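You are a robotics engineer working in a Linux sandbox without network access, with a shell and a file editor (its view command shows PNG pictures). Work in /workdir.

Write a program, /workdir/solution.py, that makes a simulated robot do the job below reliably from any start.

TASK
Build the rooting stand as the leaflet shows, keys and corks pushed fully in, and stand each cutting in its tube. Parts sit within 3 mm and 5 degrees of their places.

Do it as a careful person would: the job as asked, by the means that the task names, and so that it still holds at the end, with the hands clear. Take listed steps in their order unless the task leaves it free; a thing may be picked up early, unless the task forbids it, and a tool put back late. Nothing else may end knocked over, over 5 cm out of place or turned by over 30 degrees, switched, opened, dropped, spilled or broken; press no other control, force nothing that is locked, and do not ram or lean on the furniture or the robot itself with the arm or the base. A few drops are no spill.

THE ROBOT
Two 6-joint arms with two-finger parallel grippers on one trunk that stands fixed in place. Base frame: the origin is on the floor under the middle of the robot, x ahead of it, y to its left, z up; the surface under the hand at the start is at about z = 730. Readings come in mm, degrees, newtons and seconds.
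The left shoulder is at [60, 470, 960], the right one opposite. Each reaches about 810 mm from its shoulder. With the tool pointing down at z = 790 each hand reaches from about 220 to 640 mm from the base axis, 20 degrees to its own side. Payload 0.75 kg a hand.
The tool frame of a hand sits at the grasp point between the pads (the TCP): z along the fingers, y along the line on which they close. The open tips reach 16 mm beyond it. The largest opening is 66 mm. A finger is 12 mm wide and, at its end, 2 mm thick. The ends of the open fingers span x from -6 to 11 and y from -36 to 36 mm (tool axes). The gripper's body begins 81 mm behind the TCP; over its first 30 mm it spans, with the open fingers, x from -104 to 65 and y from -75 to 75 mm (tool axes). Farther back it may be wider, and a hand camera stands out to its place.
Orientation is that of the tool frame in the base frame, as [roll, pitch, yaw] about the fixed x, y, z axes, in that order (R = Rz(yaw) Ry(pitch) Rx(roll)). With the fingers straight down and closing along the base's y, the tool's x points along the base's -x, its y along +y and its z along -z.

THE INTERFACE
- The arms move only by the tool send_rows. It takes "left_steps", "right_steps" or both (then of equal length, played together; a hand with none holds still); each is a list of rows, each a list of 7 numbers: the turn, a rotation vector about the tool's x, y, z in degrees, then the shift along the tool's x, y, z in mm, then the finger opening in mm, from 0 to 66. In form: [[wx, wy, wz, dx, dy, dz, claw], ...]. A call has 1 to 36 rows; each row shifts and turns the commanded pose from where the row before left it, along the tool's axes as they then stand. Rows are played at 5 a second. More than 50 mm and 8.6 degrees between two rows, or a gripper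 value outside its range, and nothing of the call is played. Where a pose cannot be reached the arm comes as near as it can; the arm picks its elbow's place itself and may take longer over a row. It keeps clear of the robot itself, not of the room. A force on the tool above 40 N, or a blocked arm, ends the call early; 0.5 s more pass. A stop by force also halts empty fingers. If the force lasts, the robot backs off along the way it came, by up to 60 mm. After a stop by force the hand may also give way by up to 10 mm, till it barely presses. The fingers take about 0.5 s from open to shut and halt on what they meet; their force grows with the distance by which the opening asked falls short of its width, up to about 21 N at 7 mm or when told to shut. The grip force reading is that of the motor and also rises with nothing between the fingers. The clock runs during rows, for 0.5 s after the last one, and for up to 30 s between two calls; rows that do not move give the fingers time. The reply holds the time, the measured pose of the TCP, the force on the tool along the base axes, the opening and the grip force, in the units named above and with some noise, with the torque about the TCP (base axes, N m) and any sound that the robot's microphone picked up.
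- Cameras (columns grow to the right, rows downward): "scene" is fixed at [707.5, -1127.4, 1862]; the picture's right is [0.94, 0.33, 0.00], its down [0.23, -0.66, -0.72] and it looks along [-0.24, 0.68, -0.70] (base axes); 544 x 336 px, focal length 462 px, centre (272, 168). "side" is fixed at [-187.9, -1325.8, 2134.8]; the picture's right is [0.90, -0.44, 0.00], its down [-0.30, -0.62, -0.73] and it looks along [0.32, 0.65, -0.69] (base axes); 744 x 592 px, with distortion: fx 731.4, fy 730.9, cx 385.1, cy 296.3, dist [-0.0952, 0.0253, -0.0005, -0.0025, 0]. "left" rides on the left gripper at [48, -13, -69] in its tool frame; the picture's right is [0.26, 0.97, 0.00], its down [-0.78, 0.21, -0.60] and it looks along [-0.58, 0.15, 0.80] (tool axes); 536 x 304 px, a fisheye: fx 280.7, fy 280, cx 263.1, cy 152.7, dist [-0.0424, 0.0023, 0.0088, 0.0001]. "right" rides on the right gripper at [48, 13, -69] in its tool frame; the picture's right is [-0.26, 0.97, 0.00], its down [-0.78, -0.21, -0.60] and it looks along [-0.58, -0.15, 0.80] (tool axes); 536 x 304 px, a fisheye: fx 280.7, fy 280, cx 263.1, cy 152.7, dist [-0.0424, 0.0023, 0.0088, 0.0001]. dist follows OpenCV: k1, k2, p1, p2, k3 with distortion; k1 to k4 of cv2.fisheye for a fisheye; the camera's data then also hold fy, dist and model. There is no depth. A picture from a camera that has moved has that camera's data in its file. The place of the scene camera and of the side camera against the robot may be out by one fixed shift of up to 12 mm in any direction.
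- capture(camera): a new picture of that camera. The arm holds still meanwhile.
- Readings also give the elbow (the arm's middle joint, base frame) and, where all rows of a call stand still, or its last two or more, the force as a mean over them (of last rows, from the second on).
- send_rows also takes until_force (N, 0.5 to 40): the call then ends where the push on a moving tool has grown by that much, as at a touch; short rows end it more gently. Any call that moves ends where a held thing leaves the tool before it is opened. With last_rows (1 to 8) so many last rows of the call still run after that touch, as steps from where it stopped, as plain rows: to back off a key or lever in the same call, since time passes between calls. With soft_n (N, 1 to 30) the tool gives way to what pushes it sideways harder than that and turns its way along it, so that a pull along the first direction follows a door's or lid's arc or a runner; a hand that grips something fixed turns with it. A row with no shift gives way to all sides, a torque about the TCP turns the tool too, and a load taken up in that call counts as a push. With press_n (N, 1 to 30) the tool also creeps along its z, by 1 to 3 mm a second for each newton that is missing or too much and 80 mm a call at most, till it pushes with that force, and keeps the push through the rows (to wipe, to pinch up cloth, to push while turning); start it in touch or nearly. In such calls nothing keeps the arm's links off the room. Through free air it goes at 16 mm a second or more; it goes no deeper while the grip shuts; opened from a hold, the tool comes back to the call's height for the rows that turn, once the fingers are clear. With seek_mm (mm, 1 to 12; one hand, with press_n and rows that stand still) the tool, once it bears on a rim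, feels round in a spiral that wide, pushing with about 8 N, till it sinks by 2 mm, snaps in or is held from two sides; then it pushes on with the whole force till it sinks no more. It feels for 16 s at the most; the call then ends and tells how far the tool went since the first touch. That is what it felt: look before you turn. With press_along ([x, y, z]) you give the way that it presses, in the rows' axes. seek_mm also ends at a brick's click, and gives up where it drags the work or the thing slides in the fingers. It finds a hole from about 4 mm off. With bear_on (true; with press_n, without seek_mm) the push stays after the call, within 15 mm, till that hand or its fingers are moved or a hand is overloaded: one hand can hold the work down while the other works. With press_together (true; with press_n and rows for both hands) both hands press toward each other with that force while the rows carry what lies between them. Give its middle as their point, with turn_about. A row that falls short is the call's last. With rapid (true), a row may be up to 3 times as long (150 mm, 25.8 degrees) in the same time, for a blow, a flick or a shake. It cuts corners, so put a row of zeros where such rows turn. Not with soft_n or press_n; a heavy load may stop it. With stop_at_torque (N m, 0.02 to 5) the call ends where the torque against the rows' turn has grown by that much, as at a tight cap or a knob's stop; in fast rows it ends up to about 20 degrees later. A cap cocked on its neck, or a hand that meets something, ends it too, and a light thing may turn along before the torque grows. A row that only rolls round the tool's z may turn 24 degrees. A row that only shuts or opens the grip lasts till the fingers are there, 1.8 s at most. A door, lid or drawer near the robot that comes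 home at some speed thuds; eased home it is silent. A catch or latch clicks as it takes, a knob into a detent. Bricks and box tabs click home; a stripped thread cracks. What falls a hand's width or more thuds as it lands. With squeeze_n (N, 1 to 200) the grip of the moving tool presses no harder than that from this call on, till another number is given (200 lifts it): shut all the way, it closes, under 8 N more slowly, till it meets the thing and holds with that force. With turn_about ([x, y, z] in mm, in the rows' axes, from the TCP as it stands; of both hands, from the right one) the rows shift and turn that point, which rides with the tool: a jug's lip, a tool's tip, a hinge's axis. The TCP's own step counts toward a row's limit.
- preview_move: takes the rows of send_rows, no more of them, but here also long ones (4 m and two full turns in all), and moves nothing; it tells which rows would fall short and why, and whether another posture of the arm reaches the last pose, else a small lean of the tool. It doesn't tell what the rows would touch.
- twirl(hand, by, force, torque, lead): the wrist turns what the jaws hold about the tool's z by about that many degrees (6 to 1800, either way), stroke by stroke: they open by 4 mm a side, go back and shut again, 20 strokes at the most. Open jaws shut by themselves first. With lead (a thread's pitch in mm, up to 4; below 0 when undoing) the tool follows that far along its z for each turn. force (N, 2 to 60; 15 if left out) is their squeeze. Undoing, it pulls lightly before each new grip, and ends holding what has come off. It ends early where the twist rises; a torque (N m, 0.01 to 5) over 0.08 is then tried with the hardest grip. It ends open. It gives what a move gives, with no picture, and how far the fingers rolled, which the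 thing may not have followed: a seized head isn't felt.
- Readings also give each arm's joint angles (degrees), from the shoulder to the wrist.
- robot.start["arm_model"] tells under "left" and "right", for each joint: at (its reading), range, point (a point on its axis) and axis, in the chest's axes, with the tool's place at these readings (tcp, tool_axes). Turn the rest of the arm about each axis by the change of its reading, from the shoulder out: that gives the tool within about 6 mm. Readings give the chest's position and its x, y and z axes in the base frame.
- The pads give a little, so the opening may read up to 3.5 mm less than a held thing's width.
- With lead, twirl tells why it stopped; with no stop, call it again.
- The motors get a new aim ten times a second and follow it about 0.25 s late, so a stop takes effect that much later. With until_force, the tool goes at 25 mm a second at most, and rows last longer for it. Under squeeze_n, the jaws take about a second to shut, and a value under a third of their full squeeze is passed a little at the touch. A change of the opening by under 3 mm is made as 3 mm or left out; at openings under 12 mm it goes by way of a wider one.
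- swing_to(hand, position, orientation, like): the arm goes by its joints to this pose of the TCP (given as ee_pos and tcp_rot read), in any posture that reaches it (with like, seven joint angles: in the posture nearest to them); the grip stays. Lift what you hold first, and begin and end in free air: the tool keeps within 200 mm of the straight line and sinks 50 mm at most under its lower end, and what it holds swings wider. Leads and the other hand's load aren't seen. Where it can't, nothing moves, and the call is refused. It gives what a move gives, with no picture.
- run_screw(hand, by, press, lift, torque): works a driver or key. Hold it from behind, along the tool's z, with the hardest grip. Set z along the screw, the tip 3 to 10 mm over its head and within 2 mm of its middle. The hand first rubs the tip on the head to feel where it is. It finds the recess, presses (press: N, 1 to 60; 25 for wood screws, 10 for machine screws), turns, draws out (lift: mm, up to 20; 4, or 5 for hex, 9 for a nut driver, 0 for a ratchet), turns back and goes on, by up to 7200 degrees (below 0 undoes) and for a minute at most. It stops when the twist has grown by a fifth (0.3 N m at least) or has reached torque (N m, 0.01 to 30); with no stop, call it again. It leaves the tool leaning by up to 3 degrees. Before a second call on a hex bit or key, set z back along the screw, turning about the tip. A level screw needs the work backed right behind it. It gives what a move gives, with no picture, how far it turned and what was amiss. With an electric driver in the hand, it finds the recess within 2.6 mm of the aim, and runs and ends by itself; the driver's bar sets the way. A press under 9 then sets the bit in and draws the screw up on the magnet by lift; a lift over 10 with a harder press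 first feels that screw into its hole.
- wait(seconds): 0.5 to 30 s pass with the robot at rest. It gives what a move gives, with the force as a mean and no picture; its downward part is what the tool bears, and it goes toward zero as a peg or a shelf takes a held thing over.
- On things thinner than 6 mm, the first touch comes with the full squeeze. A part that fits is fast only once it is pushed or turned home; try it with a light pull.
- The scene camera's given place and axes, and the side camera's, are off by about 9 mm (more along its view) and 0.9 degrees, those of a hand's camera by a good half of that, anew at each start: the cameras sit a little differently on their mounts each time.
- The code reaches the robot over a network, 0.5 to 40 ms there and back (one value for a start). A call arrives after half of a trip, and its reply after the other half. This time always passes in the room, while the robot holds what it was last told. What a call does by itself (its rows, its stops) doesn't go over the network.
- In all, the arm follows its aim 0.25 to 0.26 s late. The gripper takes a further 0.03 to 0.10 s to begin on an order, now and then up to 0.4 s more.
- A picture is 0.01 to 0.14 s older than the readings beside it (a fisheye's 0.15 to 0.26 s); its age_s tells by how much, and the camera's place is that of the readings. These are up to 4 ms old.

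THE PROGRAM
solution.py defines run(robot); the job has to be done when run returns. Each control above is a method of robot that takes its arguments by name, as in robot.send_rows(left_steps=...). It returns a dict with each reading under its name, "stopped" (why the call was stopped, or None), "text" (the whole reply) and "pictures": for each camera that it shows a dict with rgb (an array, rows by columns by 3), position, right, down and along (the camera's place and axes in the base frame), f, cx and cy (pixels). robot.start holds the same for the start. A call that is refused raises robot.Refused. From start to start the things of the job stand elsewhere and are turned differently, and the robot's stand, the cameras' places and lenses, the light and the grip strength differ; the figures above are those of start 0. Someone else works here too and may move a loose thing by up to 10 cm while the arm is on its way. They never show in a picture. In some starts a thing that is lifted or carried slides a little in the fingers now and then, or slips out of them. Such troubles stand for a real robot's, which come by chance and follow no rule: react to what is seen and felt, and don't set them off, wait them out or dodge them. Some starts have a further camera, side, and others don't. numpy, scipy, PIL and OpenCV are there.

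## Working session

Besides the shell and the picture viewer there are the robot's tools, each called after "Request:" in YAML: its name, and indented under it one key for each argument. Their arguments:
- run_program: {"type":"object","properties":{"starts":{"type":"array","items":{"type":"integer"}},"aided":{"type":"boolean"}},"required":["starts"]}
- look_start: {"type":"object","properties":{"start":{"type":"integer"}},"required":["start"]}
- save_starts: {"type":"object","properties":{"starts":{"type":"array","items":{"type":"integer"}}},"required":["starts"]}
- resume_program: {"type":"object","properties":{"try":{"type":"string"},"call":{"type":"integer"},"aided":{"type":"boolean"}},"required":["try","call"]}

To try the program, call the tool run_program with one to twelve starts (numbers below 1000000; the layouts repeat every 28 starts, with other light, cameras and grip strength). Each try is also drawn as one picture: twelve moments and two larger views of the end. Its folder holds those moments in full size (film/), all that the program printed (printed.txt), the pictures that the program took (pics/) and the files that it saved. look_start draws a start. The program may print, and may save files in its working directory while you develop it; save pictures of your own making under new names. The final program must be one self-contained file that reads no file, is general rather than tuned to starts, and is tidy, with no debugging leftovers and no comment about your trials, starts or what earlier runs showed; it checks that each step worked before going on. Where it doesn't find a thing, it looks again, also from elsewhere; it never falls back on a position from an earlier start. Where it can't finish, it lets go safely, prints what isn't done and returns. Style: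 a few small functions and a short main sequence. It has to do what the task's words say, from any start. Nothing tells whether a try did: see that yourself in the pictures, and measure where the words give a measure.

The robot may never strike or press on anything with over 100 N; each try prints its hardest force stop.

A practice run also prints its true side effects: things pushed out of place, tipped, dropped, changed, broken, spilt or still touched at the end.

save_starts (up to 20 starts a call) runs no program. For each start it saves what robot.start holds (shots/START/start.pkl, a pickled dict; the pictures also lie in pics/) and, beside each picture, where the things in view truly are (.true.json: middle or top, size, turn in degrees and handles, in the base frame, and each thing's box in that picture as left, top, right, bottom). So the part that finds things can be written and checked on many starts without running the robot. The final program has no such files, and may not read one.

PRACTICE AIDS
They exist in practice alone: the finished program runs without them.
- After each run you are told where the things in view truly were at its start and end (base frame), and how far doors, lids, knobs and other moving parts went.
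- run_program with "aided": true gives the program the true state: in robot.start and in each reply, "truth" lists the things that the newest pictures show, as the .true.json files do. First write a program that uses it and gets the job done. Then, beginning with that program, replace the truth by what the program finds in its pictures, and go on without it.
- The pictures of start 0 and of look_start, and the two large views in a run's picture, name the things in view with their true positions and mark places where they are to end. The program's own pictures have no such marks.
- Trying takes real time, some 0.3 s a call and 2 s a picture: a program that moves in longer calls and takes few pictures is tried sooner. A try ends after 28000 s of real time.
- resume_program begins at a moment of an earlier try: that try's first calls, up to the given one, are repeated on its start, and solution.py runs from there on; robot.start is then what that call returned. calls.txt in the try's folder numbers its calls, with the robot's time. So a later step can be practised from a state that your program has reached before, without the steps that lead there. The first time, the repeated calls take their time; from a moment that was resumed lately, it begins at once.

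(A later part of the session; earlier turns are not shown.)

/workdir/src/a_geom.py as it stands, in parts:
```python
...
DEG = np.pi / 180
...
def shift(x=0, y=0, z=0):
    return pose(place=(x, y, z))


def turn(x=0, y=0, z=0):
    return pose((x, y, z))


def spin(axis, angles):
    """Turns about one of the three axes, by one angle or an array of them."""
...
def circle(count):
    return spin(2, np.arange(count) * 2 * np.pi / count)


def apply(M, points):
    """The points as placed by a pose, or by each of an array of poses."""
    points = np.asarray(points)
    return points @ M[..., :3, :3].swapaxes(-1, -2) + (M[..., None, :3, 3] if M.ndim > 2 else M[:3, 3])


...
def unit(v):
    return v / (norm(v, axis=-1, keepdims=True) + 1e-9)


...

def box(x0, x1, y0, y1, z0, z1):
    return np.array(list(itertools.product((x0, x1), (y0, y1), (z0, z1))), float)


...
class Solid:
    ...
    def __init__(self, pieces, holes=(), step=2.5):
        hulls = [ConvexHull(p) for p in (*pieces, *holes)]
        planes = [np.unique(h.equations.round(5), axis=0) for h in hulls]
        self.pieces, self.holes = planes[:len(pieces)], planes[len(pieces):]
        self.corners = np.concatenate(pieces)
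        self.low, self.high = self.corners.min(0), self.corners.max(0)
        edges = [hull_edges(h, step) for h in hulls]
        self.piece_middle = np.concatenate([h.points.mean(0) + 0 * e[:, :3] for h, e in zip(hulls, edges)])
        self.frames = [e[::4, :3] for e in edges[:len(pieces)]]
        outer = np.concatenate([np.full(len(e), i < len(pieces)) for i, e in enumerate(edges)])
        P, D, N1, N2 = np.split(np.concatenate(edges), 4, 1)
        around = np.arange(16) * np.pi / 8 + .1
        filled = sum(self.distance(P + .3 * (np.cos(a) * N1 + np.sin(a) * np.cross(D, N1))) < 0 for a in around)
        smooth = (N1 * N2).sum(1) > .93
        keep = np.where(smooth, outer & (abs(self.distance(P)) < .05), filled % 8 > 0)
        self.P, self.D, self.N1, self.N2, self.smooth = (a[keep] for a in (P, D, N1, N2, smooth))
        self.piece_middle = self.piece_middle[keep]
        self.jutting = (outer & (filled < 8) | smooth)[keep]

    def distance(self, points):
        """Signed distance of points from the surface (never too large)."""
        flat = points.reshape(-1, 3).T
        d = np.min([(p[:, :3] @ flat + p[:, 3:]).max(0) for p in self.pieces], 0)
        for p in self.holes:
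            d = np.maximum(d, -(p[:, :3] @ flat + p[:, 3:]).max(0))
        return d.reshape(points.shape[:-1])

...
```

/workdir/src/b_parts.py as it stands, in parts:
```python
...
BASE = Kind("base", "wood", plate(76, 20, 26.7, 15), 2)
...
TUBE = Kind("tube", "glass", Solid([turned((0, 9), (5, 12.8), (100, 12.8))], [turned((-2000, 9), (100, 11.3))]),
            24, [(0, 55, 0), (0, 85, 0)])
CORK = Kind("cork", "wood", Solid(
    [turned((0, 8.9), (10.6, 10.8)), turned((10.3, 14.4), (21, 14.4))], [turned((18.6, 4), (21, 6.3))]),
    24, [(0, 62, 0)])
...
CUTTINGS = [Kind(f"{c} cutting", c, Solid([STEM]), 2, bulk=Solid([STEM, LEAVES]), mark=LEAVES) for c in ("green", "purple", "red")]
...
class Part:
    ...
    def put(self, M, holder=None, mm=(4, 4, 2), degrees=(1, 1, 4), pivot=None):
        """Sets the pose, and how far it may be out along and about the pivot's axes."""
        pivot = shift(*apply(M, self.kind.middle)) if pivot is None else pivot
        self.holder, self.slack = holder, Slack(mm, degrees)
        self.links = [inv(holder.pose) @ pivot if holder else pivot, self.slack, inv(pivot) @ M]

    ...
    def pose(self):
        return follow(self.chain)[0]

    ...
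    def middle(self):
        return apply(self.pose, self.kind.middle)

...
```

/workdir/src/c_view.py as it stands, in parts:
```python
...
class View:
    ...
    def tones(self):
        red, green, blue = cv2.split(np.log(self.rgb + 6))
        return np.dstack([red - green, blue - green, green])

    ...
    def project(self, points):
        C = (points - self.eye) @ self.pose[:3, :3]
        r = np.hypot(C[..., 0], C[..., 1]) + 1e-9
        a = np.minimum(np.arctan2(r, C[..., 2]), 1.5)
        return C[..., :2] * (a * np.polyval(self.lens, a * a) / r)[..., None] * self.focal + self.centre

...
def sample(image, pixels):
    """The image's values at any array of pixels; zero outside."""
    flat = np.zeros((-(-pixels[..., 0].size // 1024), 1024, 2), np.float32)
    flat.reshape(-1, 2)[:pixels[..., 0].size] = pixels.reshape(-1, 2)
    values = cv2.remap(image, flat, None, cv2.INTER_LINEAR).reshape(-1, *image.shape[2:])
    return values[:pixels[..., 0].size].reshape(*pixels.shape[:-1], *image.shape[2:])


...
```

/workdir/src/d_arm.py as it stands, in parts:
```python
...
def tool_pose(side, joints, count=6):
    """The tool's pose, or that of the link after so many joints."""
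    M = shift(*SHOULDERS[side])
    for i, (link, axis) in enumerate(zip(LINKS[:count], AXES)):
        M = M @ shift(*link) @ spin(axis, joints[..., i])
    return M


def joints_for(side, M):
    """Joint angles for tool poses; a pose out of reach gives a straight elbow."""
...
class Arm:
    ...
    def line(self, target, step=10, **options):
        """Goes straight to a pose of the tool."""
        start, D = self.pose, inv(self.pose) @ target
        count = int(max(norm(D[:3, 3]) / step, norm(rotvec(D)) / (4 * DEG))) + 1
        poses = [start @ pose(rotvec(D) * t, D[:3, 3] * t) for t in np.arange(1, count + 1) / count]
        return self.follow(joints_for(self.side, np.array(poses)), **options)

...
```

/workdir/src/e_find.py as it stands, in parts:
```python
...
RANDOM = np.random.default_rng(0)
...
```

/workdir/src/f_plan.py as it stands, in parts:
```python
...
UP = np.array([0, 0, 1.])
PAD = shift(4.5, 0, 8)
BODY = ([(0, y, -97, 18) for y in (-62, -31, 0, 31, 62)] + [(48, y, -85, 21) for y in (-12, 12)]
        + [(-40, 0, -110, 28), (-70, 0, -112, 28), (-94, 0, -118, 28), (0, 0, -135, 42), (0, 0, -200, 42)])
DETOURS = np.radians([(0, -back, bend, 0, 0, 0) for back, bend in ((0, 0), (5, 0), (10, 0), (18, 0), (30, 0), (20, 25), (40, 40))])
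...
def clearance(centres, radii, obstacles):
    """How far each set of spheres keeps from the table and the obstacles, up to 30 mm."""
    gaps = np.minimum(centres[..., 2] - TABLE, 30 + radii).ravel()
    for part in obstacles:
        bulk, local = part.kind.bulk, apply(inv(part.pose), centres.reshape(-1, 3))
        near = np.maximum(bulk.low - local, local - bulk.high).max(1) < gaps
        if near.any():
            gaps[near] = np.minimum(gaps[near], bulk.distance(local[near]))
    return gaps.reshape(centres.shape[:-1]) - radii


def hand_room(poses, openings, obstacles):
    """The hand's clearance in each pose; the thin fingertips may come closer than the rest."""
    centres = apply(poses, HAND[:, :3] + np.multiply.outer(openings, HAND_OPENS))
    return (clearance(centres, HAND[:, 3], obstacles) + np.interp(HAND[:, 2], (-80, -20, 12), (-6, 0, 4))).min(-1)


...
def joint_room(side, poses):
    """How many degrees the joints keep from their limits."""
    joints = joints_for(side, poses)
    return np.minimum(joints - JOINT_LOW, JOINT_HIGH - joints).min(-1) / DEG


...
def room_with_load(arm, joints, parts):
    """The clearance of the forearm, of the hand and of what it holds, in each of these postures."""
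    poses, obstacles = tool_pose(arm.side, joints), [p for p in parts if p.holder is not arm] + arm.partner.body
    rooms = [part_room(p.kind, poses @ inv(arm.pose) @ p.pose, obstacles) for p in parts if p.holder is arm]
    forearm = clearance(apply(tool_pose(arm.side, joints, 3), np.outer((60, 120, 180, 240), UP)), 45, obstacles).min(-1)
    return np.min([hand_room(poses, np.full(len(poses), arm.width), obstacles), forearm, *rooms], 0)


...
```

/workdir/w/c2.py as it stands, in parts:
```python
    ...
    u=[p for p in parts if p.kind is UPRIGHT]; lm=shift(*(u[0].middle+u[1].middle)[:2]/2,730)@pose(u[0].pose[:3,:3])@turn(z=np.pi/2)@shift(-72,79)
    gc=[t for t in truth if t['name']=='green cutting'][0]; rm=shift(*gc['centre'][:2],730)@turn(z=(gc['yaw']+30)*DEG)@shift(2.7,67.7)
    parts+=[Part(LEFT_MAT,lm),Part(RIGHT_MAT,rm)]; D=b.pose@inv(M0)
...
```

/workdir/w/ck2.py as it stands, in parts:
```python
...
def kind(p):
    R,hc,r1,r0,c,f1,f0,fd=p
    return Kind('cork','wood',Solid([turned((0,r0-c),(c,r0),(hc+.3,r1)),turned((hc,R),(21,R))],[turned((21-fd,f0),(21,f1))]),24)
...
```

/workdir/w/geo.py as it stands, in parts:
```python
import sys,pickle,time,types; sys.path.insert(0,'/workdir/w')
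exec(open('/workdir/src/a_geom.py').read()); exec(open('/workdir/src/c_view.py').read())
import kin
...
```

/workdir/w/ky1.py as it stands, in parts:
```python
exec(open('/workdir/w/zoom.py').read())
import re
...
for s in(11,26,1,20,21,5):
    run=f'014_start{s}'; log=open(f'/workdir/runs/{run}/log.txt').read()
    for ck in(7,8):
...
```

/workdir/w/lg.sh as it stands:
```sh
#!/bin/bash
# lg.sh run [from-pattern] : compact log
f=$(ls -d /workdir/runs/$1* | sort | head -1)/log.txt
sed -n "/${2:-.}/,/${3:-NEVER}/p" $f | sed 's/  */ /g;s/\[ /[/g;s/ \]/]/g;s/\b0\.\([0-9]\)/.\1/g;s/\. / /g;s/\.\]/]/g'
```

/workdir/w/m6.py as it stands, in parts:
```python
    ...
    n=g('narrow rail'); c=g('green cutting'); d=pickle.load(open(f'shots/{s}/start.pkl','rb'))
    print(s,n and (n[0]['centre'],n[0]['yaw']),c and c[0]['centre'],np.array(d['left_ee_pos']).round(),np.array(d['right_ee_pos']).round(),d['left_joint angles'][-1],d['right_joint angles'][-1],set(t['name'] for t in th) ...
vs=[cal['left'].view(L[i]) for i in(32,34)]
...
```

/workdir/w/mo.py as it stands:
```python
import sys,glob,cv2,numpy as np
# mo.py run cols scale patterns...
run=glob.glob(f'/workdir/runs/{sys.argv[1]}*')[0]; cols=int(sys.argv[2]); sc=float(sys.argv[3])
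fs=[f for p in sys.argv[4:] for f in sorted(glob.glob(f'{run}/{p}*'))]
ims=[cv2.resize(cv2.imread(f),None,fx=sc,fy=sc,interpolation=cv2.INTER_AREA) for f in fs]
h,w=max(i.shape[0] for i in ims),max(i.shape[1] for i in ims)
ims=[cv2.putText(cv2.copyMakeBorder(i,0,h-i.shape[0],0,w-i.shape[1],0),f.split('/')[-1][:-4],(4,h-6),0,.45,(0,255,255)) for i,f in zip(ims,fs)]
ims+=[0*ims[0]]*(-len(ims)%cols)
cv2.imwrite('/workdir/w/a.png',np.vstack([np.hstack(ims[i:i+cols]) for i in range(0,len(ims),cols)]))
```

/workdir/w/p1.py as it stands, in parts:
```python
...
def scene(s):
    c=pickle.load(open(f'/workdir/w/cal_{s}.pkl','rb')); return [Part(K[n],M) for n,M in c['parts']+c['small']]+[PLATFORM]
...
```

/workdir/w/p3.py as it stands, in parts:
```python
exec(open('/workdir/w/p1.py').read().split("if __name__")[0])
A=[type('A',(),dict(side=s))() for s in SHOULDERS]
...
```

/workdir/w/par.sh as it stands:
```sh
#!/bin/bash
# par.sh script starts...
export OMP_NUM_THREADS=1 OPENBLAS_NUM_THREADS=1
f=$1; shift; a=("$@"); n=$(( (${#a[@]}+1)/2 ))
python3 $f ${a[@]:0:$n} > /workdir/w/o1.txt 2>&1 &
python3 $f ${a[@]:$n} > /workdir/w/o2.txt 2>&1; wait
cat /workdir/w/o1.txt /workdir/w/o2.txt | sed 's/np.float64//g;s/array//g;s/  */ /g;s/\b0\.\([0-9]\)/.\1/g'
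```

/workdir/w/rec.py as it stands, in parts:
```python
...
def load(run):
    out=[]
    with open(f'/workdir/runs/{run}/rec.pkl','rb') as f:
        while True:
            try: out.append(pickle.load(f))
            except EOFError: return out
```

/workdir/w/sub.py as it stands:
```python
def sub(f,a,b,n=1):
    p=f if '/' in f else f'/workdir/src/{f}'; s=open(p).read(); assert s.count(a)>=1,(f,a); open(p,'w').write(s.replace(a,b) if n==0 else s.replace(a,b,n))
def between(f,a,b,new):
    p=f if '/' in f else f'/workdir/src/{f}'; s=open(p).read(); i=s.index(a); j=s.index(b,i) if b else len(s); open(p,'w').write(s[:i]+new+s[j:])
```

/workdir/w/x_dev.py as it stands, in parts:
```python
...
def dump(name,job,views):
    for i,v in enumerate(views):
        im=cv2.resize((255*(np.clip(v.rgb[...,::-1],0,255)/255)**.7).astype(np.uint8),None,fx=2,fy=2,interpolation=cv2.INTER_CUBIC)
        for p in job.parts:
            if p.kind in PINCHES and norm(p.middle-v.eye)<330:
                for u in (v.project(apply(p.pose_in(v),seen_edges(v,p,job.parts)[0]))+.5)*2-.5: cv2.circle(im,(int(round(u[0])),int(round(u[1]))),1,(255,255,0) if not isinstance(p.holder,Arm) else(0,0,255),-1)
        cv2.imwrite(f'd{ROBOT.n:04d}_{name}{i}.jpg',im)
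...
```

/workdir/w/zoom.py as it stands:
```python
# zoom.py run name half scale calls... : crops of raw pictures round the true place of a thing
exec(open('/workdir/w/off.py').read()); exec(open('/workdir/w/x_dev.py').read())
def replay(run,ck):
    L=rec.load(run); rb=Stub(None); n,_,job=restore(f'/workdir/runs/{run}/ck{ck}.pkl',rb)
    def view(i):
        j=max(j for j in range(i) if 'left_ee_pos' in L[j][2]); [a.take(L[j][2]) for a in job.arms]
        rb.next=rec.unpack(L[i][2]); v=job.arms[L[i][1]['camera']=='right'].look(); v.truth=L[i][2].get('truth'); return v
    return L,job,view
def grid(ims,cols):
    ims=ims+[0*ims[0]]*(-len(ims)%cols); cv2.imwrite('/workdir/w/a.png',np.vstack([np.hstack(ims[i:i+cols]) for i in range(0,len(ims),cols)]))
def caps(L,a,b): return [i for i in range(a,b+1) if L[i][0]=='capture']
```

```bash
cd /workdir; cat w/p1.py | head -40; cat w/h4.py; cat w/plot.py | head -30
```

```text
exec(open('/workdir/w/off.py').read())
K={k.name:k for k in(*KN.values(),LEFT_MAT,RIGHT_MAT,LEAFLET,TRAY,GAP,CLUTTER)}
def scene(s):
    c=pickle.load(open(f'/workdir/w/cal_{s}.pkl','rb')); return [Part(K[n],M) for n,M in c['parts']+c['small']]+[PLATFORM]
def steps(order=(0,1,2)):
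    up=np.array([0,0,1.])
    S=[(UPRIGHT,shift(x,0,5.6),up*35) for x in MORTISES]+[(WIDE_RAIL,shift(z=42),up*85),(NARROW_RAIL,shift(z=74.6),up*52)]
    S+=[(KEY,turn(z=a)@shift(-95.2,0,86),np.array([-45*np.cos(a),0,0])) for a in(0,np.pi)]
    S+=[(TUBE,shift(x,0,8),up*97) for x in SOCKETS[::-1]]+[(CORK,shift(x,0,96),up*32) for x in SOCKETS[::-1]]
    return S+[(k,shift(x,0,11)@turn(z=60*DEG),up*126) for k,x in zip(CUTTINGS,SOCKETS[::-1])]
if __name__=='__main__':
  parts=scene(0); 
  pick={}
  for k in(UPRIGHT,WIDE_RAIL,NARROW_RAIL,KEY,TUBE,CORK,*CUTTINGS):
    side='left' if k in(UPRIGHT,WIDE_RAIL,NARROW_RAIL,KEY) else 'right'
    p=[p for p in parts if p.kind is k and p.pose[2,2]>.95][0]; pick[k]=best_by_grasp(side,k,[p.pose],[(0,0,50)],parts)[0]
  print({k.name:round(v.max(),2) for k,v in pick.items()})
  for x,y in((340,20),(380,-20),(380,20),(380,60),(420,20),(460,20)):
    for yaw in map(int,sys.argv[1:]):
        B=shift(x,y,TABLE)@turn(z=yaw*DEG); obs=[p for p in parts if p.kind in(LEFT_MAT,RIGHT_MAT,LEAFLET,PLATFORM.kind)]+[Part(BASE,B)]; out=[]
        for k,G,w in steps():
            side='left' if k in(UPRIGHT,WIDE_RAIL,NARROW_RAIL,KEY) else 'right'; obs.append(Part(k,B@G))
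            v,_=best_by_grasp(side,k,[B@G],[B[:3,:3]@w],obs); i=(v*pick[k]).argmax(); g=grasps(k)[0][i]
            out.append(f"{v[i]*pick[k][i]/pick[k].max()*99:2.0f}/{np.arccos(-g[2,2])/DEG:2.0f}")
        print(x,y,f'{yaw:4d}',' '.join(out))
exec(open('/workdir/w/off.py').read()); exec(open('/workdir/w/x_dev.py').read())
rb=Stub(None); n,_,job=restore('runs/013_start21/ck2.pkl',rb); job.arms[0].partner,job.arms[1].partner=job.arms[::-1]
def setq(a,q): a.reading=q+a.reading-a.joints
print([(p.kind.name,p.middle.round()) for p in job.parts if p.kind in CUTTINGS])
for step in STEPS:
    t=time.time(); k=step.kind; put=job.putting(step,job.base.pose)
    ms=[(best_move(k,reachings(job.arms,k,p.pose,job.others(p)),put),p) for p in job.loose(k)]; m,p=max(ms,key=lambda x:x[0].comfort); a=m.arm; w=a.partner
    way=job.base.pose[:3,:3]@step.way*(step.depth+12); T=shift(*way)@m.end@m.grasp
    setq(a,joints_for(a.side,T)); a.width=m.width; setq(w,PARK*MIRROR[w.side]); w.width=66; p.put(a.pose@inv(m.grasp),a); t1=time.time()
    vp=viewpoints(w,p.pose[:3,3],220,2,job.parts,.5); out=''; t2=time.time()
    for q in [*vp,PARK*MIRROR[w.side]]:
        r=route(w,q,job.parts); setq(w,q); d=unit((w.pose@w.mount[0])[:3,3]-p.pose[:3,3]); out+=f" az{np.arctan2(d[1],d[0])/DEG:.0f} el{np.arcsin(d[2])/DEG:.0f} rows{None if r is None else len(r)} room{None if r is None else room_with_load(w,r,job.parts).min().round()};"
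    print(k.name[:8],a.side,f'c{m.comfort:.2f} lean{np.arccos(-T[2,2])/DEG:.0f} az{np.arctan2(T[1,2],T[0,2])/DEG:.0f} elb{a.joints[2]/DEG:.0f}',out,f't {t1-t:.1f} {t2-t1:.1f} {time.time()-t2:.1f}')
    p.put(m.end,job.base)
import numpy as np,cv2
COL=[(255,0,0),(0,0,255),(0,160,0),(0,160,220),(200,0,200),(0,0,0),(160,160,0)]
def plot(series,title='',w=400,h=260,line=False):
    im=np.full((h,w,3),255,np.uint8); X=np.concatenate([np.asarray(s[0],float) for s in series]); Y=np.concatenate([np.asarray(s[1],float) for s in series])
    x0,x1,y0,y1=X.min(),X.max()+1e-9,Y.min(),Y.max()+1e-9
    f=lambda x,y:(int(35+(x-x0)/(x1-x0)*(w-45)),int(h-20-(y-y0)/(y1-y0)*(h-40)))
    for y in np.linspace(y0,y1,5): cv2.line(im,f(x0,y),f(x1,y),(220,220,220)); cv2.putText(im,f'{y:.2f}',(0,f(x0,y)[1]+3),0,.33,(0,0,0))
    for x in np.linspace(x0,x1,5): cv2.putText(im,f'{x:.2f}',(f(x,y0)[0]-18,h-5),0,.33,(0,0,0))
    for k,(xs,ys) in enumerate(series):
        P=[f(x,y) for x,y in zip(xs,ys)]
        for p in P: cv2.circle(im,p,2,COL[k%7],-1)
        if line and P: cv2.polylines(im,[np.array(P)],False,COL[k%7])
    cv2.putText(im,title,(40,12),0,.45,(0,0,0)); return im
```

```bash
cd /workdir; cat > w/map.py <<'E'
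exec(open('/workdir/w/p1.py').read().split("if __name__")[0])
def topmap(parts,title,extra=(),k=.62):
    im=np.full((int(620*k),int(620*k),3),235,np.uint8); f=lambda P:np.c_[(P[:,0]-200)*k,(160-P[:,1])*k].round().astype(np.int32)
    col={'tube':(255,160,0),'cork':(0,120,255),'key':(0,0,120),'green cutting':(0,160,0),'purple cutting':(160,0,160),'red cutting':(0,0,255)}
    for p in parts:
        for fr in p.kind.bulk.frames: cv2.polylines(im,[cv2.convexHull(f(apply(p.pose,fr)))],True,col.get(p.kind.name,(120,120,120)),1,cv2.LINE_AA)
        if p.kind in(TUBE,CORK) and p.pose[2,2]<.99: cv2.circle(im,tuple(f(apply(p.pose,[(0,0,p.kind.extent[2])]))[0].tolist()),3,(0,0,0),-1)
    for P in extra: cv2.polylines(im,[cv2.convexHull(f(P))],True,(0,0,0),1,cv2.LINE_AA)
    for r in(600,700): cv2.circle(im,tuple(f(np.array([[60,-470]]))[0].tolist()),int(r*k),(200,200,255),1)
    return cv2.putText(im,title,(5,15),0,.5,(0,0,0))
if __name__=='__main__':
    ims=[topmap(scene(s),str(s)) for s in map(int,sys.argv[1:])]; ims+=[ims[0]*0]*(-len(ims)%4)
    cv2.imwrite('/workdir/w/a.png',np.vstack([np.hstack(ims[i:i+4]) for i in range(0,len(ims),4)]))
E
python3 w/map.py 2 4 6 8 9 10 12 13 15 16 18 25 27 14 23 1
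```

```text
(no output)
```

View /workdir/w/a.png

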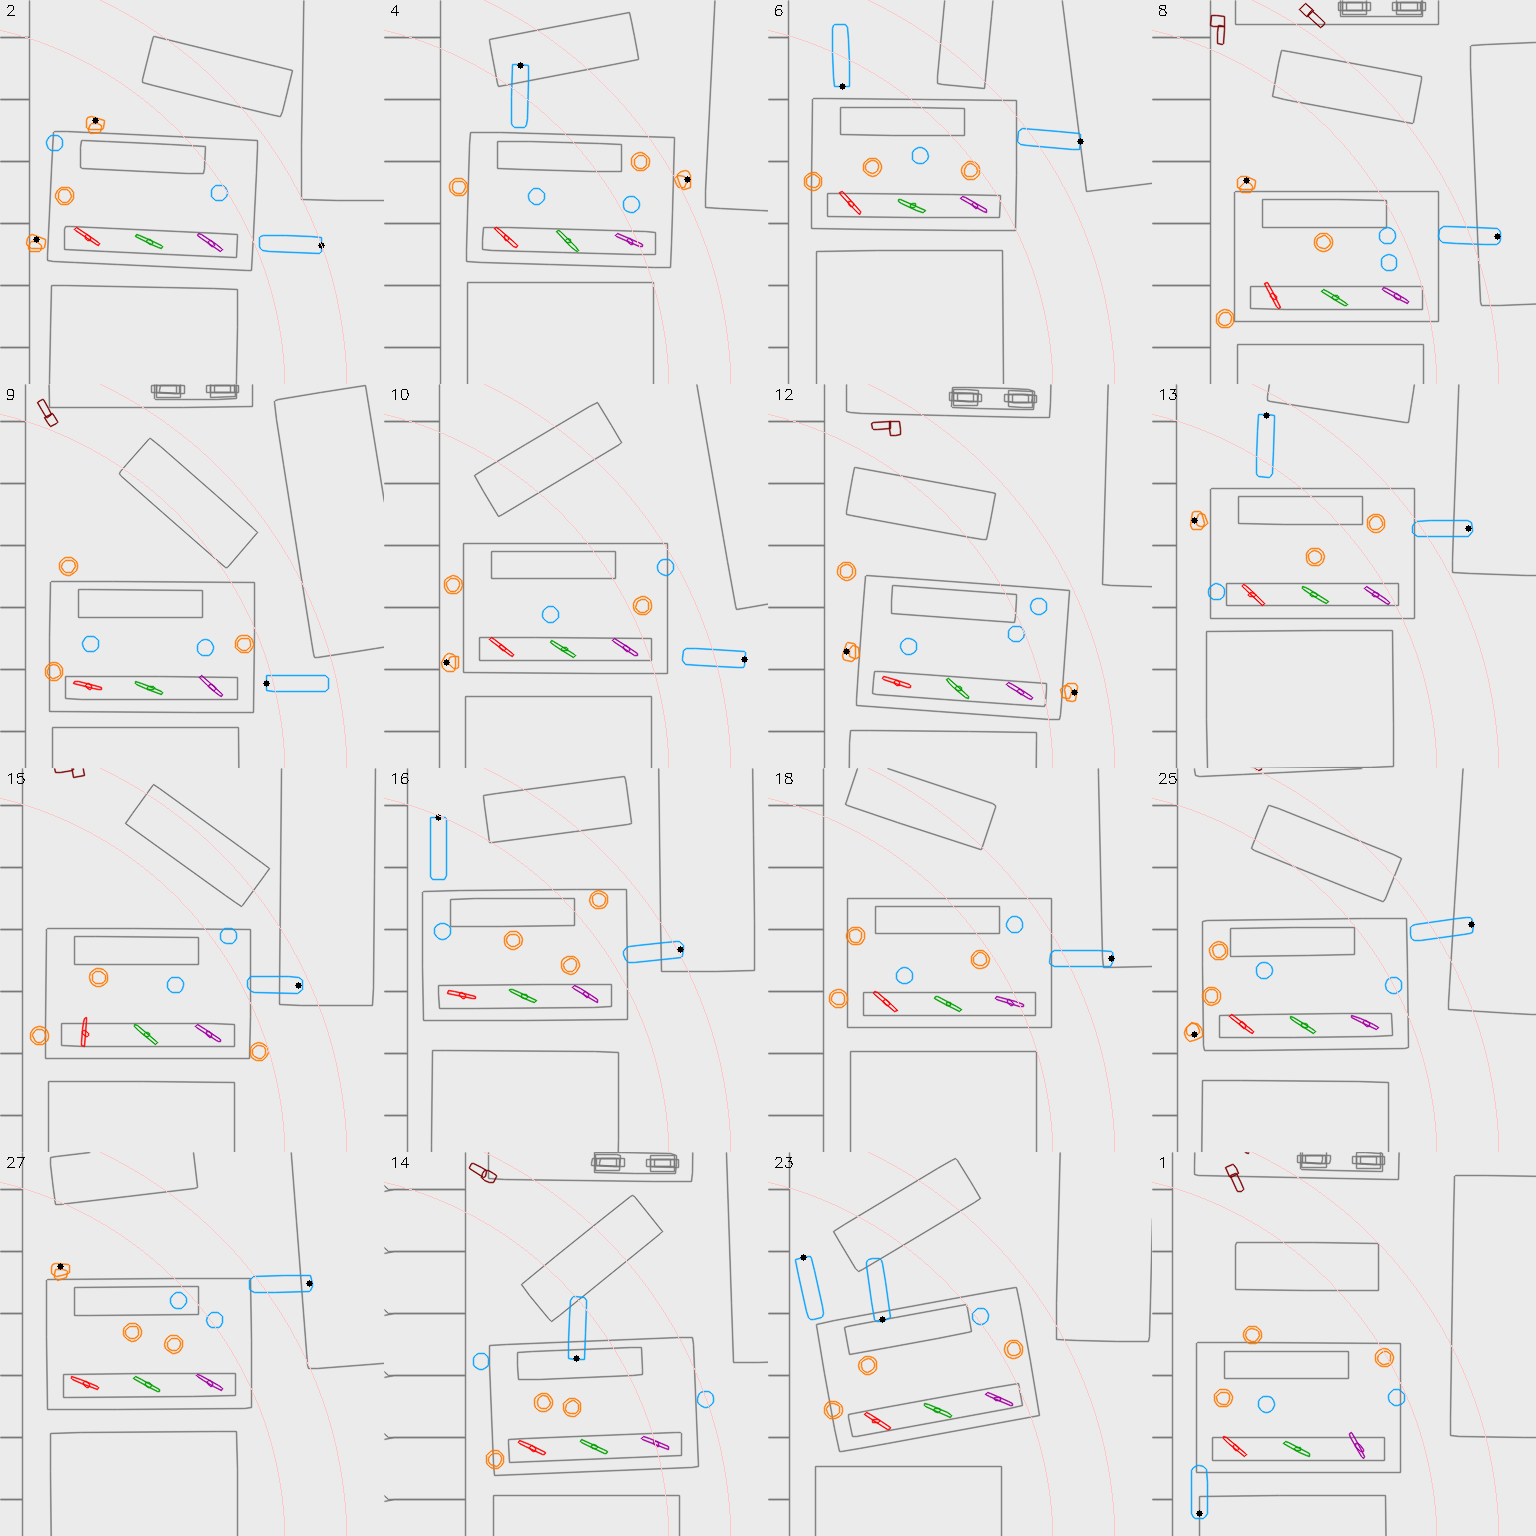

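```bash
cd /workdir; cat > w/q1.py <<'E'
exec(open('/workdir/w/p1.py').read().split("if __name__")[0])
def opt(side,p,obs,twist,zr,opening,minease=8):
    k=p.kind; n=20000; R=RANDOM
    lo=np.array([zr[0],-np.pi,-twist*DEG-1e-6,-np.pi]); hi=np.array([zr[1],np.pi,twist*DEG+1e-6,np.pi]); X=R.uniform(lo,hi,(n,4))
    for it,sd in enumerate((.1,.05,.02,.01,0)):
        G=spin(2,X[:,1])@spin(0,X[:,2])@spin(1,X[:,3])@inv(PAD); G[:,2,3]+=X[:,0]; P=p.pose@G
        e=joint_room(side,np.array([P,P@shift(z=-35),shift(z=45)@P])).min(0); ok=(e>0)&(P[:,2,2]<.1); sc=np.minimum(e-minease,0)*2-50.
        if ok.any(): sc[ok]+=50+hand_room(P[ok],opening+14*abs(X[ok,2])*1.5,obs)
        o=np.argsort(-sc)[:30]
        if sd: X=np.clip(X[o].repeat(60,0)+R.normal(size=(1800,4))*sd*(hi-lo)/2,lo,hi)
    i=o[0]; T=P[i:i+1]; op=np.array([opening]); lim=min(obs,key=lambda q:hand_room(T,op,[q])[0]); 
    return f"[{sc[i]:.1f} s{X[i,0]:.0f} tw{X[i,2]/DEG:.0f} lean{np.arccos(-T[0,2,2])/DEG:.0f} az{np.arctan2(T[0,1,2],T[0,0,2])/DEG:.0f} roll{np.arcsin(T[0,2,1])/DEG:.0f} cam{T[0,2,0]:+.1f} elb{joints_for(side,T)[0,2]/DEG:.0f} {lim.kind.name[:6] if hand_room(T,op,[lim])[0]<hand_room(T,op,[])[0] else 'table'}]"
if __name__=='__main__':
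  for s in map(int,sys.argv[1:]):
    parts=scene(s)
    for p in parts:
        if p.kind in CUTTINGS: p.put(shift(*p.pose[:3,3])@turn(z=-30*DEG))
    for p in parts:
        if p.kind in(TUBE,CORK) and p.pose[2,2]<.95 and p.middle[0]>600:
            obs=[q for q in parts if q.kind not in(BASE,TUBE) and not(q.kind is CORK and p.kind is CORK)]+[p]
            print(s,p.kind.name,p.middle.round(),*[opt('right',p,obs,tw,(8,92) if p.kind is TUBE else (14,17),p.kind.extent[0]+8) for tw in(0,20)],sep='\n   ' if 0 else ' ')
E
bash w/par.sh w/q1.py 2 4 6 8 9 10 12 13 15 16 18 25 27 0 3 7
```

```text
2 tube [ 668. -233. 742.] [4.0 s40 tw-0 lean28 az50 roll23 cam-.3 elb54 table] [3.9 s36 tw0 lean28 az53 roll24 cam-.2 elb54 table]
4 cork [ 680. -131. 743.] [-7.1 s15 tw-0 lean49 az16 roll-1 cam-.8 elb53 mat wi] [-5.3 s15 tw-5 lean49 az15 roll-6 cam-.8 elb52 purple]
6 tube [653. -64. 742.] [-4.7 s8 tw-0 lean42 az25 roll24 cam-.5 elb57 purple] [-.8 s8 tw17 lean42 az24 roll-11 cam+.6 elb59 cork]
8 tube [ 711. -219. 765.] [7.4 s8 tw0 lean35 az-0 roll1 cam-.6 elb56 tube] [8.1 s18 tw-14 lean37 az11 roll-1 cam-.6 elb59 tube]
9 tube [ 679. -322. 741.] [7.4 s76 tw0 lean17 az-24 roll-7 cam-.3 elb51 tube] [8.0 s83 tw-15 lean16 az-30 roll-4 cam-.3 elb51 tube]
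10 tube [ 731. -281. 741.] [.6 s11 tw-0 lean37 az41 roll28 cam-.4 elb58 table] [.3 s8 tw-2 lean37 az44 roll27 cam-.4 elb58 purple]
12 cork [ 684. -336. 741.] [-1.6 s17 tw0 lean41 az52 roll29 cam-.4 elb59 purple] [.1 s16 tw8 lean41 az53 roll33 cam-.4 elb60 tray]
13 tube [667. -73. 766.] [-5.6 s8 tw0 lean40 az23 roll12 cam-.6 elb50 purple] [-2.7 s8 tw-20 lean44 az24 roll0 cam-.7 elb56 cork]
15 tube [ 642. -189. 772.] [7.4 s70 tw0 lean42 az4 roll3 cam-.7 elb67 tube] [8.1 s66 tw-14 lean28 az-5 roll-5 cam+.5 elb49 tube]
16 tube [ 633. -136. 767.] [7.4 s59 tw0 lean40 az-2 roll-5 cam-.6 elb53 tube] [8.1 s31 tw-15 lean42 az-11 roll-20 cam-.6 elb57 tube]
18 tube [ 704. -147. 756.] [-10.6 s27 tw0 lean43 az10 roll7 cam-.7 elb49 purple] [-7.8 s20 tw-11 lean42 az7 roll-3 cam-.7 elb49 purple]
25 tube [666. -99. 756.] [7.4 s8 tw-0 lean34 az25 roll10 cam-.5 elb55 tube] [8.2 s12 tw11 lean35 az30 roll19 cam-.5 elb55 tube]
27 tube [651. -52. 757.] [-2.2 s17 tw0 lean36 az45 roll-23 cam+.4 elb47 mat wi] [-1.6 s19 tw-7 lean38 az41 roll-26 cam+.4 elb50 mat wi]
0 cork [ 620. -295. 742.] [7.4 s17 tw0 lean21 az61 roll16 cam-.2 elb63 cork] [8.8 s15 tw20 lean13 az68 roll13 cam-.0 elb53 cork]
3 cork [ 632. -240. 742.] [4.6 s17 tw0 lean37 az73 roll31 cam-.3 elb57 table] [4.0 s16 tw-0 lean36 az73 roll31 cam-.3 elb57 table]
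7 cork [ 617. -130. 743.] [7.4 s15 tw-0 lean31 az26 roll12 cam-.5 elb59 cork] [8.2 s17 tw-15 lean29 az45 roll12 cam-.4 elb54 cork]
```

```bash
cd /workdir; cat > w/carve.py <<'E'
exec(open('/workdir/w/zoom.py').read())
R={3:(-30,260),4:(-130,40),5:(-40,110),6:(-160,16)}; G={}; 
for c,(a,b) in R.items():
    w=112 if c==6 else 64; g=np.stack(np.meshgrid(np.arange(-w,w+1,4.),np.arange(-84,85,4.) if c==6 else np.arange(-w,w+1,4.),np.arange(a,b,4.),indexing='ij'),-1); G[c]=[g,np.zeros(g.shape[:3]),np.zeros(g.shape[:3])]
nv=0
for s in(11,26,20,1,5,21):
    L,job,view=replay(f'014_start{s}',2)
    for i in caps(L,2,len(L)-1):
        v=view(i); o=v.arm.partner; tone=v.tones()-v.arm.table_tone
        light=cv2.erode(np.uint8(tone[...,2]>-.55)*v.free,np.ones((3,3),np.uint8)); used=0
        for c,(g,out,seen) in G.items():
            M=tool_pose(o.side,o.joints,c); mid=apply(M,(0,0,sum(R[c])/2))
            if norm(mid-v.eye)>650 or (mid-v.eye)@v.pose[:3,2]<0 or c==6 and o.side=='left': continue
            px=v.project(apply(M,g.reshape(-1,3))); out+=sample(light,px).reshape(out.shape); seen+=sample(v.free,px).reshape(out.shape); used=1
        nv+=used
print(nv); pickle.dump(G,open('/workdir/w/carve.pkl','wb'))
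E
time python3 w/carve.py; cat > w/carve2.py <<'E'
import pickle,numpy as np,cv2
G=pickle.load(open('/workdir/w/carve.pkl','rb')); rows=[]
for c,(g,out,seen) in G.items():
    fr=out/(seen+1e-9); print(c,np.percentile(seen,[5,50,95])); ims=[]
    for ax in(1,0):
        f=fr.min(ax); im=cv2.resize(np.uint8(np.clip(f/.12,0,1)*255),None,fx=10,fy=10,interpolation=cv2.INTER_NEAREST); im=cv2.cvtColor(im,8)
        u=g[:,0,0,0] if ax==1 else g[0,:,0,1]; z=g[0,0,:,2]
        for t in range(-100,101,20):
            y=int((t-u[0])*2.5+5); cv2.line(im,(0,y),(im.shape[1],y),(0,0,255)); cv2.putText(im,f"{'yx'[ax]}{t}",(0,y),0,.4,(255,0,0))
        for t in range(-160,300,20):
            x=int((t-z[0])*2.5+5); cv2.line(im,(x,0),(x,im.shape[0]),(0,0,255)); cv2.putText(im,str(t),(x,12),0,.4,(255,0,0))
        ims.append(cv2.copyMakeBorder(im,0,4,0,4,0))
    im=np.vstack(ims); rows.append(cv2.copyMakeBorder(im,0,1020-im.shape[0],0,0,0))
cv2.imwrite('/workdir/w/a.png',cv2.resize(np.hstack(rows),None,fx=.85,fy=.85,interpolation=cv2.INTER_AREA))
E
python3 w/carve2.py
```

```text
323
3 [ 2. 20. 67.]
4 [ 3. 16. 74.]
5 [  7.  40. 133.]
6 [ 6. 34. 65.]
real	0m27.272s
user	0m44.748s
sys	0m0.567s
```

View /workdir/w/a.png

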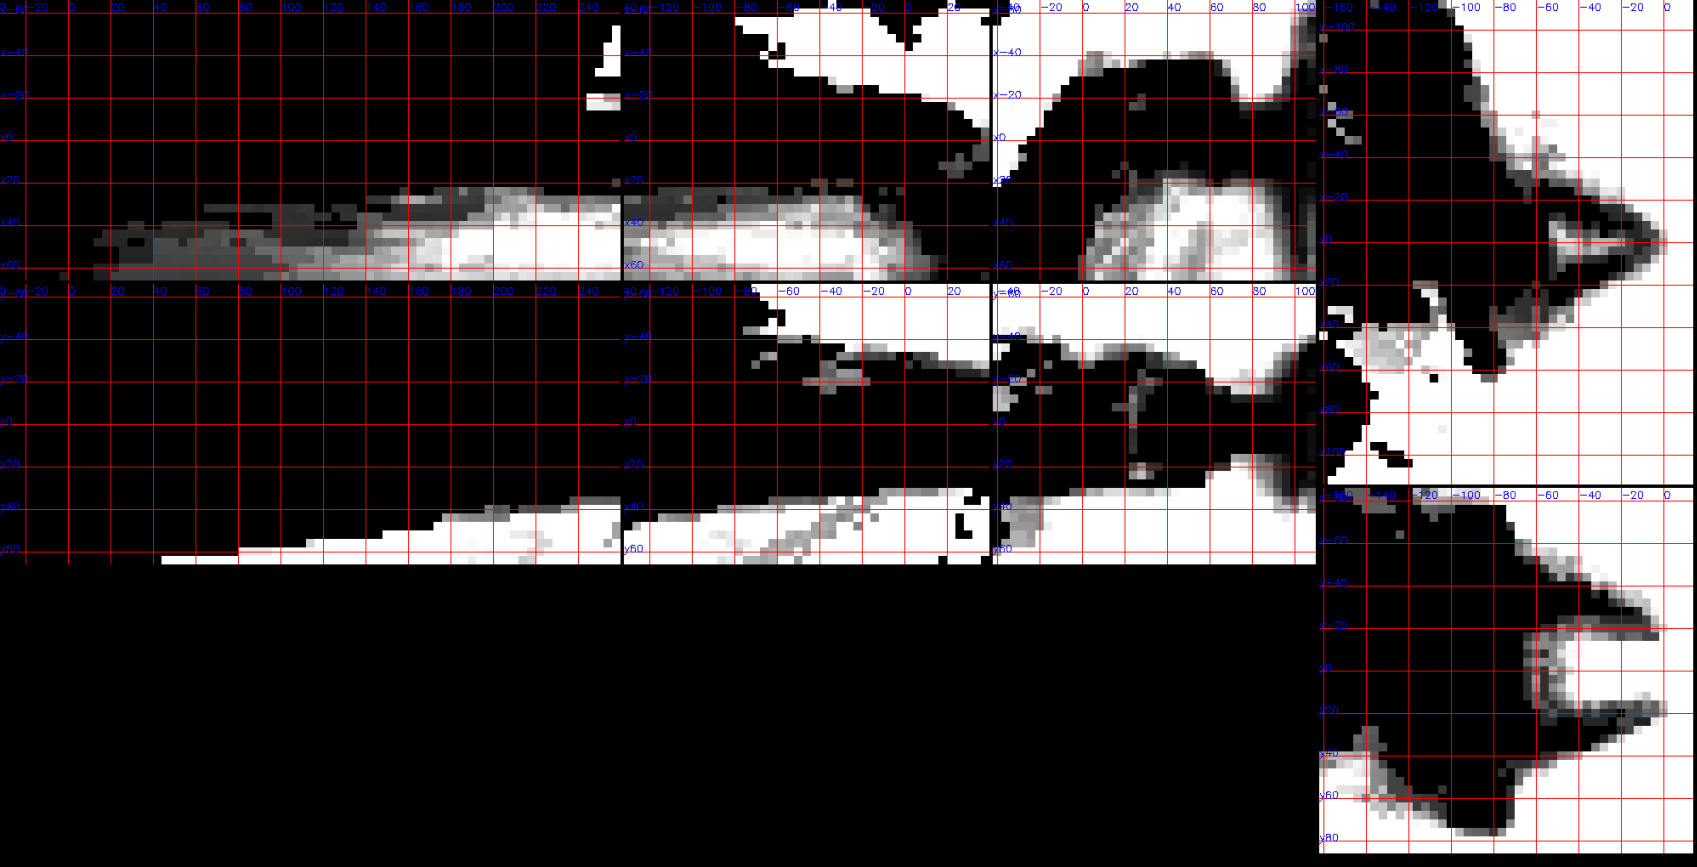

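```bash
cd /workdir; python3 - <<'E'
exec(open('w/sub.py').read())
sub('f_plan.py','(0, 0, -135, 42), (0, 0, -200, 42)])','(0, 0, -128, 26), (0, 0, -165, 35), (0, 0, -200, 33)])')
sub('f_plan.py','np.outer((60, 120, 180, 240), UP)), 45, obstacles)','np.outer(np.arange(60, 300, 40), UP)), 36, obstacles)')
sub('a_geom.py','''        self.pieces, self.holes = planes[:len(pieces)], planes[len(pieces):]
''','''        self.pieces, self.holes = planes[:len(pieces)], planes[len(pieces):]
        self.bevelled = [np.r_[p, np.c_[BEVELS, -(corners @ BEVELS.T).max(0)]] for p, corners in zip(planes, pieces)]
''')
sub('a_geom.py','''    def distance(self, points):
        """Signed distance of points from the surface (never too large)."""
        flat = points.reshape(-1, 3).T
        d = np.min([(p[:, :3] @ flat + p[:, 3:]).max(0) for p in self.pieces], 0)''','''    def distance(self, points, closely=False):
        """Signed distance of points from the surface; off the corners it is too small, unless reckoned closely."""
        flat = points.reshape(-1, 3).T
        d = np.min([(p[:, :3] @ flat + p[:, 3:]).max(0) for p in (self.bevelled if closely else self.pieces)], 0)''')
sub('a_geom.py','''def box(x0, x1''','''BEVELS = unit(np.array([d for d in itertools.product(range(-2, 3), repeat=3) if 2 in np.abs(d)]))


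def box(x0, x1''')
sub('f_plan.py','bulk.distance(local[near]))','bulk.distance(local[near], True))')
sub('/workdir/w/q1.py','minease=8','minease=3')
E
bash w/par.sh w/q1.py 2 4 6 10 12 13 18 27 3
```

```text
2 tube [ 668. -233. 742.] [7.4 s45 tw-0 lean20 az5 roll3 cam-.3 elb42 tube] [8.1 s35 tw-12 lean16 az28 roll5 cam-.3 elb41 tube]
4 cork [ 680. -131. 743.] [7.4 s14 tw0 lean47 az19 roll1 cam-.7 elb52 cork] [7.7 s15 tw-5 lean47 az19 roll-3 cam-.7 elb51 cork]
6 tube [653. -64. 742.] [5.1 s15 tw-0 lean39 az17 roll17 cam-.6 elb48 table] [8.0 s14 tw17 lean38 az18 roll-5 cam+.6 elb50 tube]
10 tube [ 731. -281. 741.] [3.9 s17 tw0 lean27 az29 roll15 cam-.4 elb44 table] [5.3 s17 tw-18 lean27 az31 roll8 cam-.4 elb43 tube]
12 cork [ 684. -336. 741.] [5.8 s17 tw0 lean31 az48 roll-21 cam+.4 elb57 table] [6.7 s17 tw-17 lean27 az55 roll14 cam-.4 elb43 cork]
13 tube [667. -73. 766.] [7.4 s15 tw-0 lean40 az22 roll12 cam-.6 elb47 tube] [8.1 s13 tw-13 lean39 az24 roll4 cam-.6 elb48 tube]
18 tube [ 704. -147. 756.] [1.8 s51 tw0 lean53 az5 roll5 cam-.8 elb47 purple] [4.7 s16 tw-15 lean38 az6 roll-6 cam-.6 elb44 tube]
27 tube [651. -52. 757.] [7.4 s35 tw-0 lean45 az32 roll21 cam-.6 elb51 tube] [8.1 s22 tw-14 lean41 az47 roll19 cam-.6 elb48 tube]
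3 cork [ 632. -240. 742.] [7.4 s16 tw-0 lean23 az-37 roll12 cam+.3 elb45 cork] [8.4 s16 tw16 lean19 az78 roll-15 cam+.2 elb43 cork]
```

```bash
cd /workdir; bash w/lg.sh 014_start11 'stage 14' | grep -v ' line \| go \|grip 66' | cut -c1-200; python3 - <<'E'
exec(open('/workdir/w/zoom.py').read())
L=rec.load('014_start11')
for c,a,b in(('green',741,810),('purple',798,860),('red',849,950)):
    last=None; out=''
    for i in range(a,min(b,len(L))):
        for t in L[i][2].get('truth') or []:
            if c in t['name'] and (t['yaw'],t['tilt'])!=last: last=(t['yaw'],t['tilt']); out+=f" {i}:{t['yaw']:.0f}/{t['tilt']}/z{t['centre'][2]-730:.0f}"; sz=t['size']
    print(c,sz,out)
E
python3 w/mo.py 014_start11 3 0.55 d0749_loc d0806_loc d0857_loc d0947_check d0849_check0
```

```text
[741] ==== stage 14 cpu 147
[749] search green cutting ['(504,-321,13)t1h-27 .72+.35']
[749] located green cutting (504,-321,13)t1h-27
[750] grip 25.6 25.5 
[758] grip 0 5.2 
[758] took green cutting m0.73 comfort .30 w5.6 lean 30 (505,-323,15)t1h154
[765] sight [48.3 6.8 121.7] z[.2 -1.1] h61.0 m0.78 hand [-52.6 2.6 107.8] base (383,16,-0)t1h30 .73 TRUE ting[49 6 206]t1 
[778] sight [55.8 .3 100.9] z[-.7 -.2] h59.7 m0.75 hand [-51.2 4.1 108.5] base (383,16,-0)t0h30 .73 TRUE ting[53 0 185]t1 
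[794] grip 25.6 25.9 
[798] checked 1.0 [52.8 -.2 8.4] z[-.4 -.2] h60.0 m0.71 base .70 TRUE ting[51 -1 97]t0 
[798] ck 15
[798] ==== stage 15 cpu 153
[806] search purple cutting ['(604,-318,10)t2h-31 .66+.32']
[806] located purple cutting (605,-318,10)t2h-24
[807] grip 25.6 25.9 
[817] grip 0 4.4 
[817] took purple cutting m0.43 comfort .39 w5.6 lean 20 (606,-318,9)t2h155
[825] sight [-4.8 2.2 123.2] z[2.4 1.6] h-118.9 m0.74 hand [-39.4 1.2 119.3] base (383,16,-1)t0h30 .73 TRUE ting[0 7 219]t3 
[834] sight [-1.2 1.3 100.1] z[.4 -0] h-119.7 m0.71 hand [-39.7 .8 119.5] base (383,16,-1)t1h30 .72 TRUE ting[1 3 196]t0 
[845] grip 25.6 25.5 
[849] checked 3.7 [-3.8 -1.4 6] z[2.2 .3] h59.7 m0.75 base .73 TRUE ting[51 -1 97]t0 ting[1 -0 98]t4 
[849] ck 16
[849] ==== stage 16 cpu 160
[857] search red cutting ['(403,-325,12)t2h-30 .75+.41']
[857] located red cutting (403,-325,12)t2h-30
[858] grip 25.6 25.5 
[869] grip 0 5.5 
[869] took red cutting m0.73 comfort .44 w5.6 lean 10 (406,-324,15)t2h150
[877] sight [-62.4 3.8 116.2] z[2.9 -1.1] h61.0 m0.63 hand [27 1.1 127.3] base (383,16,-1)t0h30 .71 TRUE ting[-60 6 206]t6 
[887] sight [-50.4 .5 115.9] z[.3 -.6] h60.3 m0.63 hand [26.7 2 124] base (383,17,-0)t0h30 .71 TRUE ting[-52 4 203]t3 
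[902] sight [-50.5 .2 116] z[.1 -.2] h59.7 m0.59 hand [27.1 2.4 124.1] base (383,16,-1)t1h30 .71 TRUE ting[-53 4 203]t3 
[913] sight [-50.8 9.1 122.3] z[.7 -1.3] h60.1 m0.53 hand [18.3 6.1 119.5] base (383,17,-1)t1h30 .71 TRUE ting[-54 5 203]t2 
[931] sight [-56.5 -4.7 100.6] z[2.1 .8] h59.9 m0.66 hand [21.4 7.2 110.7] base (383,16,-0)t1h30 .66 TRUE ting[-57 -5 174]t2 
[943] grip 25.6 25.2 
[947] checked 4.2 [-53.7 -1.9 5.6] z[1.1 1.6] h59.9 m0.68 base .71 TRUE ting[0 1 98]t4 ting[-52 1 96]t3 
[947] ck 17
[950] end TRUE ight[95 -0 57]t0 key[-100 0 97]t0 ight[-95 1 57]t0 key[97 -0 97]t0 rail[0 0 47]t0 rail[0 0 81]t0 tube[0 0 56]t0 ting[51 1 97]t0 tube[-51 0 56]t0 ting[0 1 98]t4 tube[52 0 56]t0 ting[-52 
green [53.0, 12.0, 174.0]  741:-29/1/z100 758:-14/2/z101 759:-15/2/z147 760:-78/1/z209 766:-79/1/z202 779:-78/2/z177 780:-79/2/z170 781:-79/1/z164 783:-79/2/z148 785:-79/1/z138 786:-78/1/z131 792:-79/1/z102 795:-79/0/z97
purple [58.0, 9.0, 177.0]  798:-29/2/z102 809:-71/3/z102 810:-71/4/z101 812:-89/4/z101 813:-103/4/z101 815:-117/4/z102 817:-118/2/z102 818:-117/2/z147 819:20/15/z253 820:-2/3/z221 826:-3/1/z211 827:-3/0/z213 831:-3/1/z205 832:-3/0/z196 836:-3/1/z179 842:-3/0/z124 845:0/4/z98
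red [50.0, 11.0, 172.0]  849:-29/2/z99 869:-29/3/z100 870:-29/4/z147 871:-88/6/z210 878:-88/7/z207 879:-89/4/z205 881:-89/3/z203 882:-89/4/z203 884:-89/3/z203 893:-90/3/z203 895:-90/2/z203 896:-90/3/z203 903:-89/2/z210 908:-89/3/z203 909:-89/2/z204 914:-89/1/z203 915:-90/1/z203 917:-89/1/z203 920:-89/2/z203 921:-89/1/z203 922:-90/1/z201 923:-90/2/z196 925:-90/1/z187 926:-90/2/z177 932:-90/1/z160 933:-90/0/z151 934:-89/1/z136 938:-90/2/z96 939:-90/3/z95 942:-89/3/z96
```

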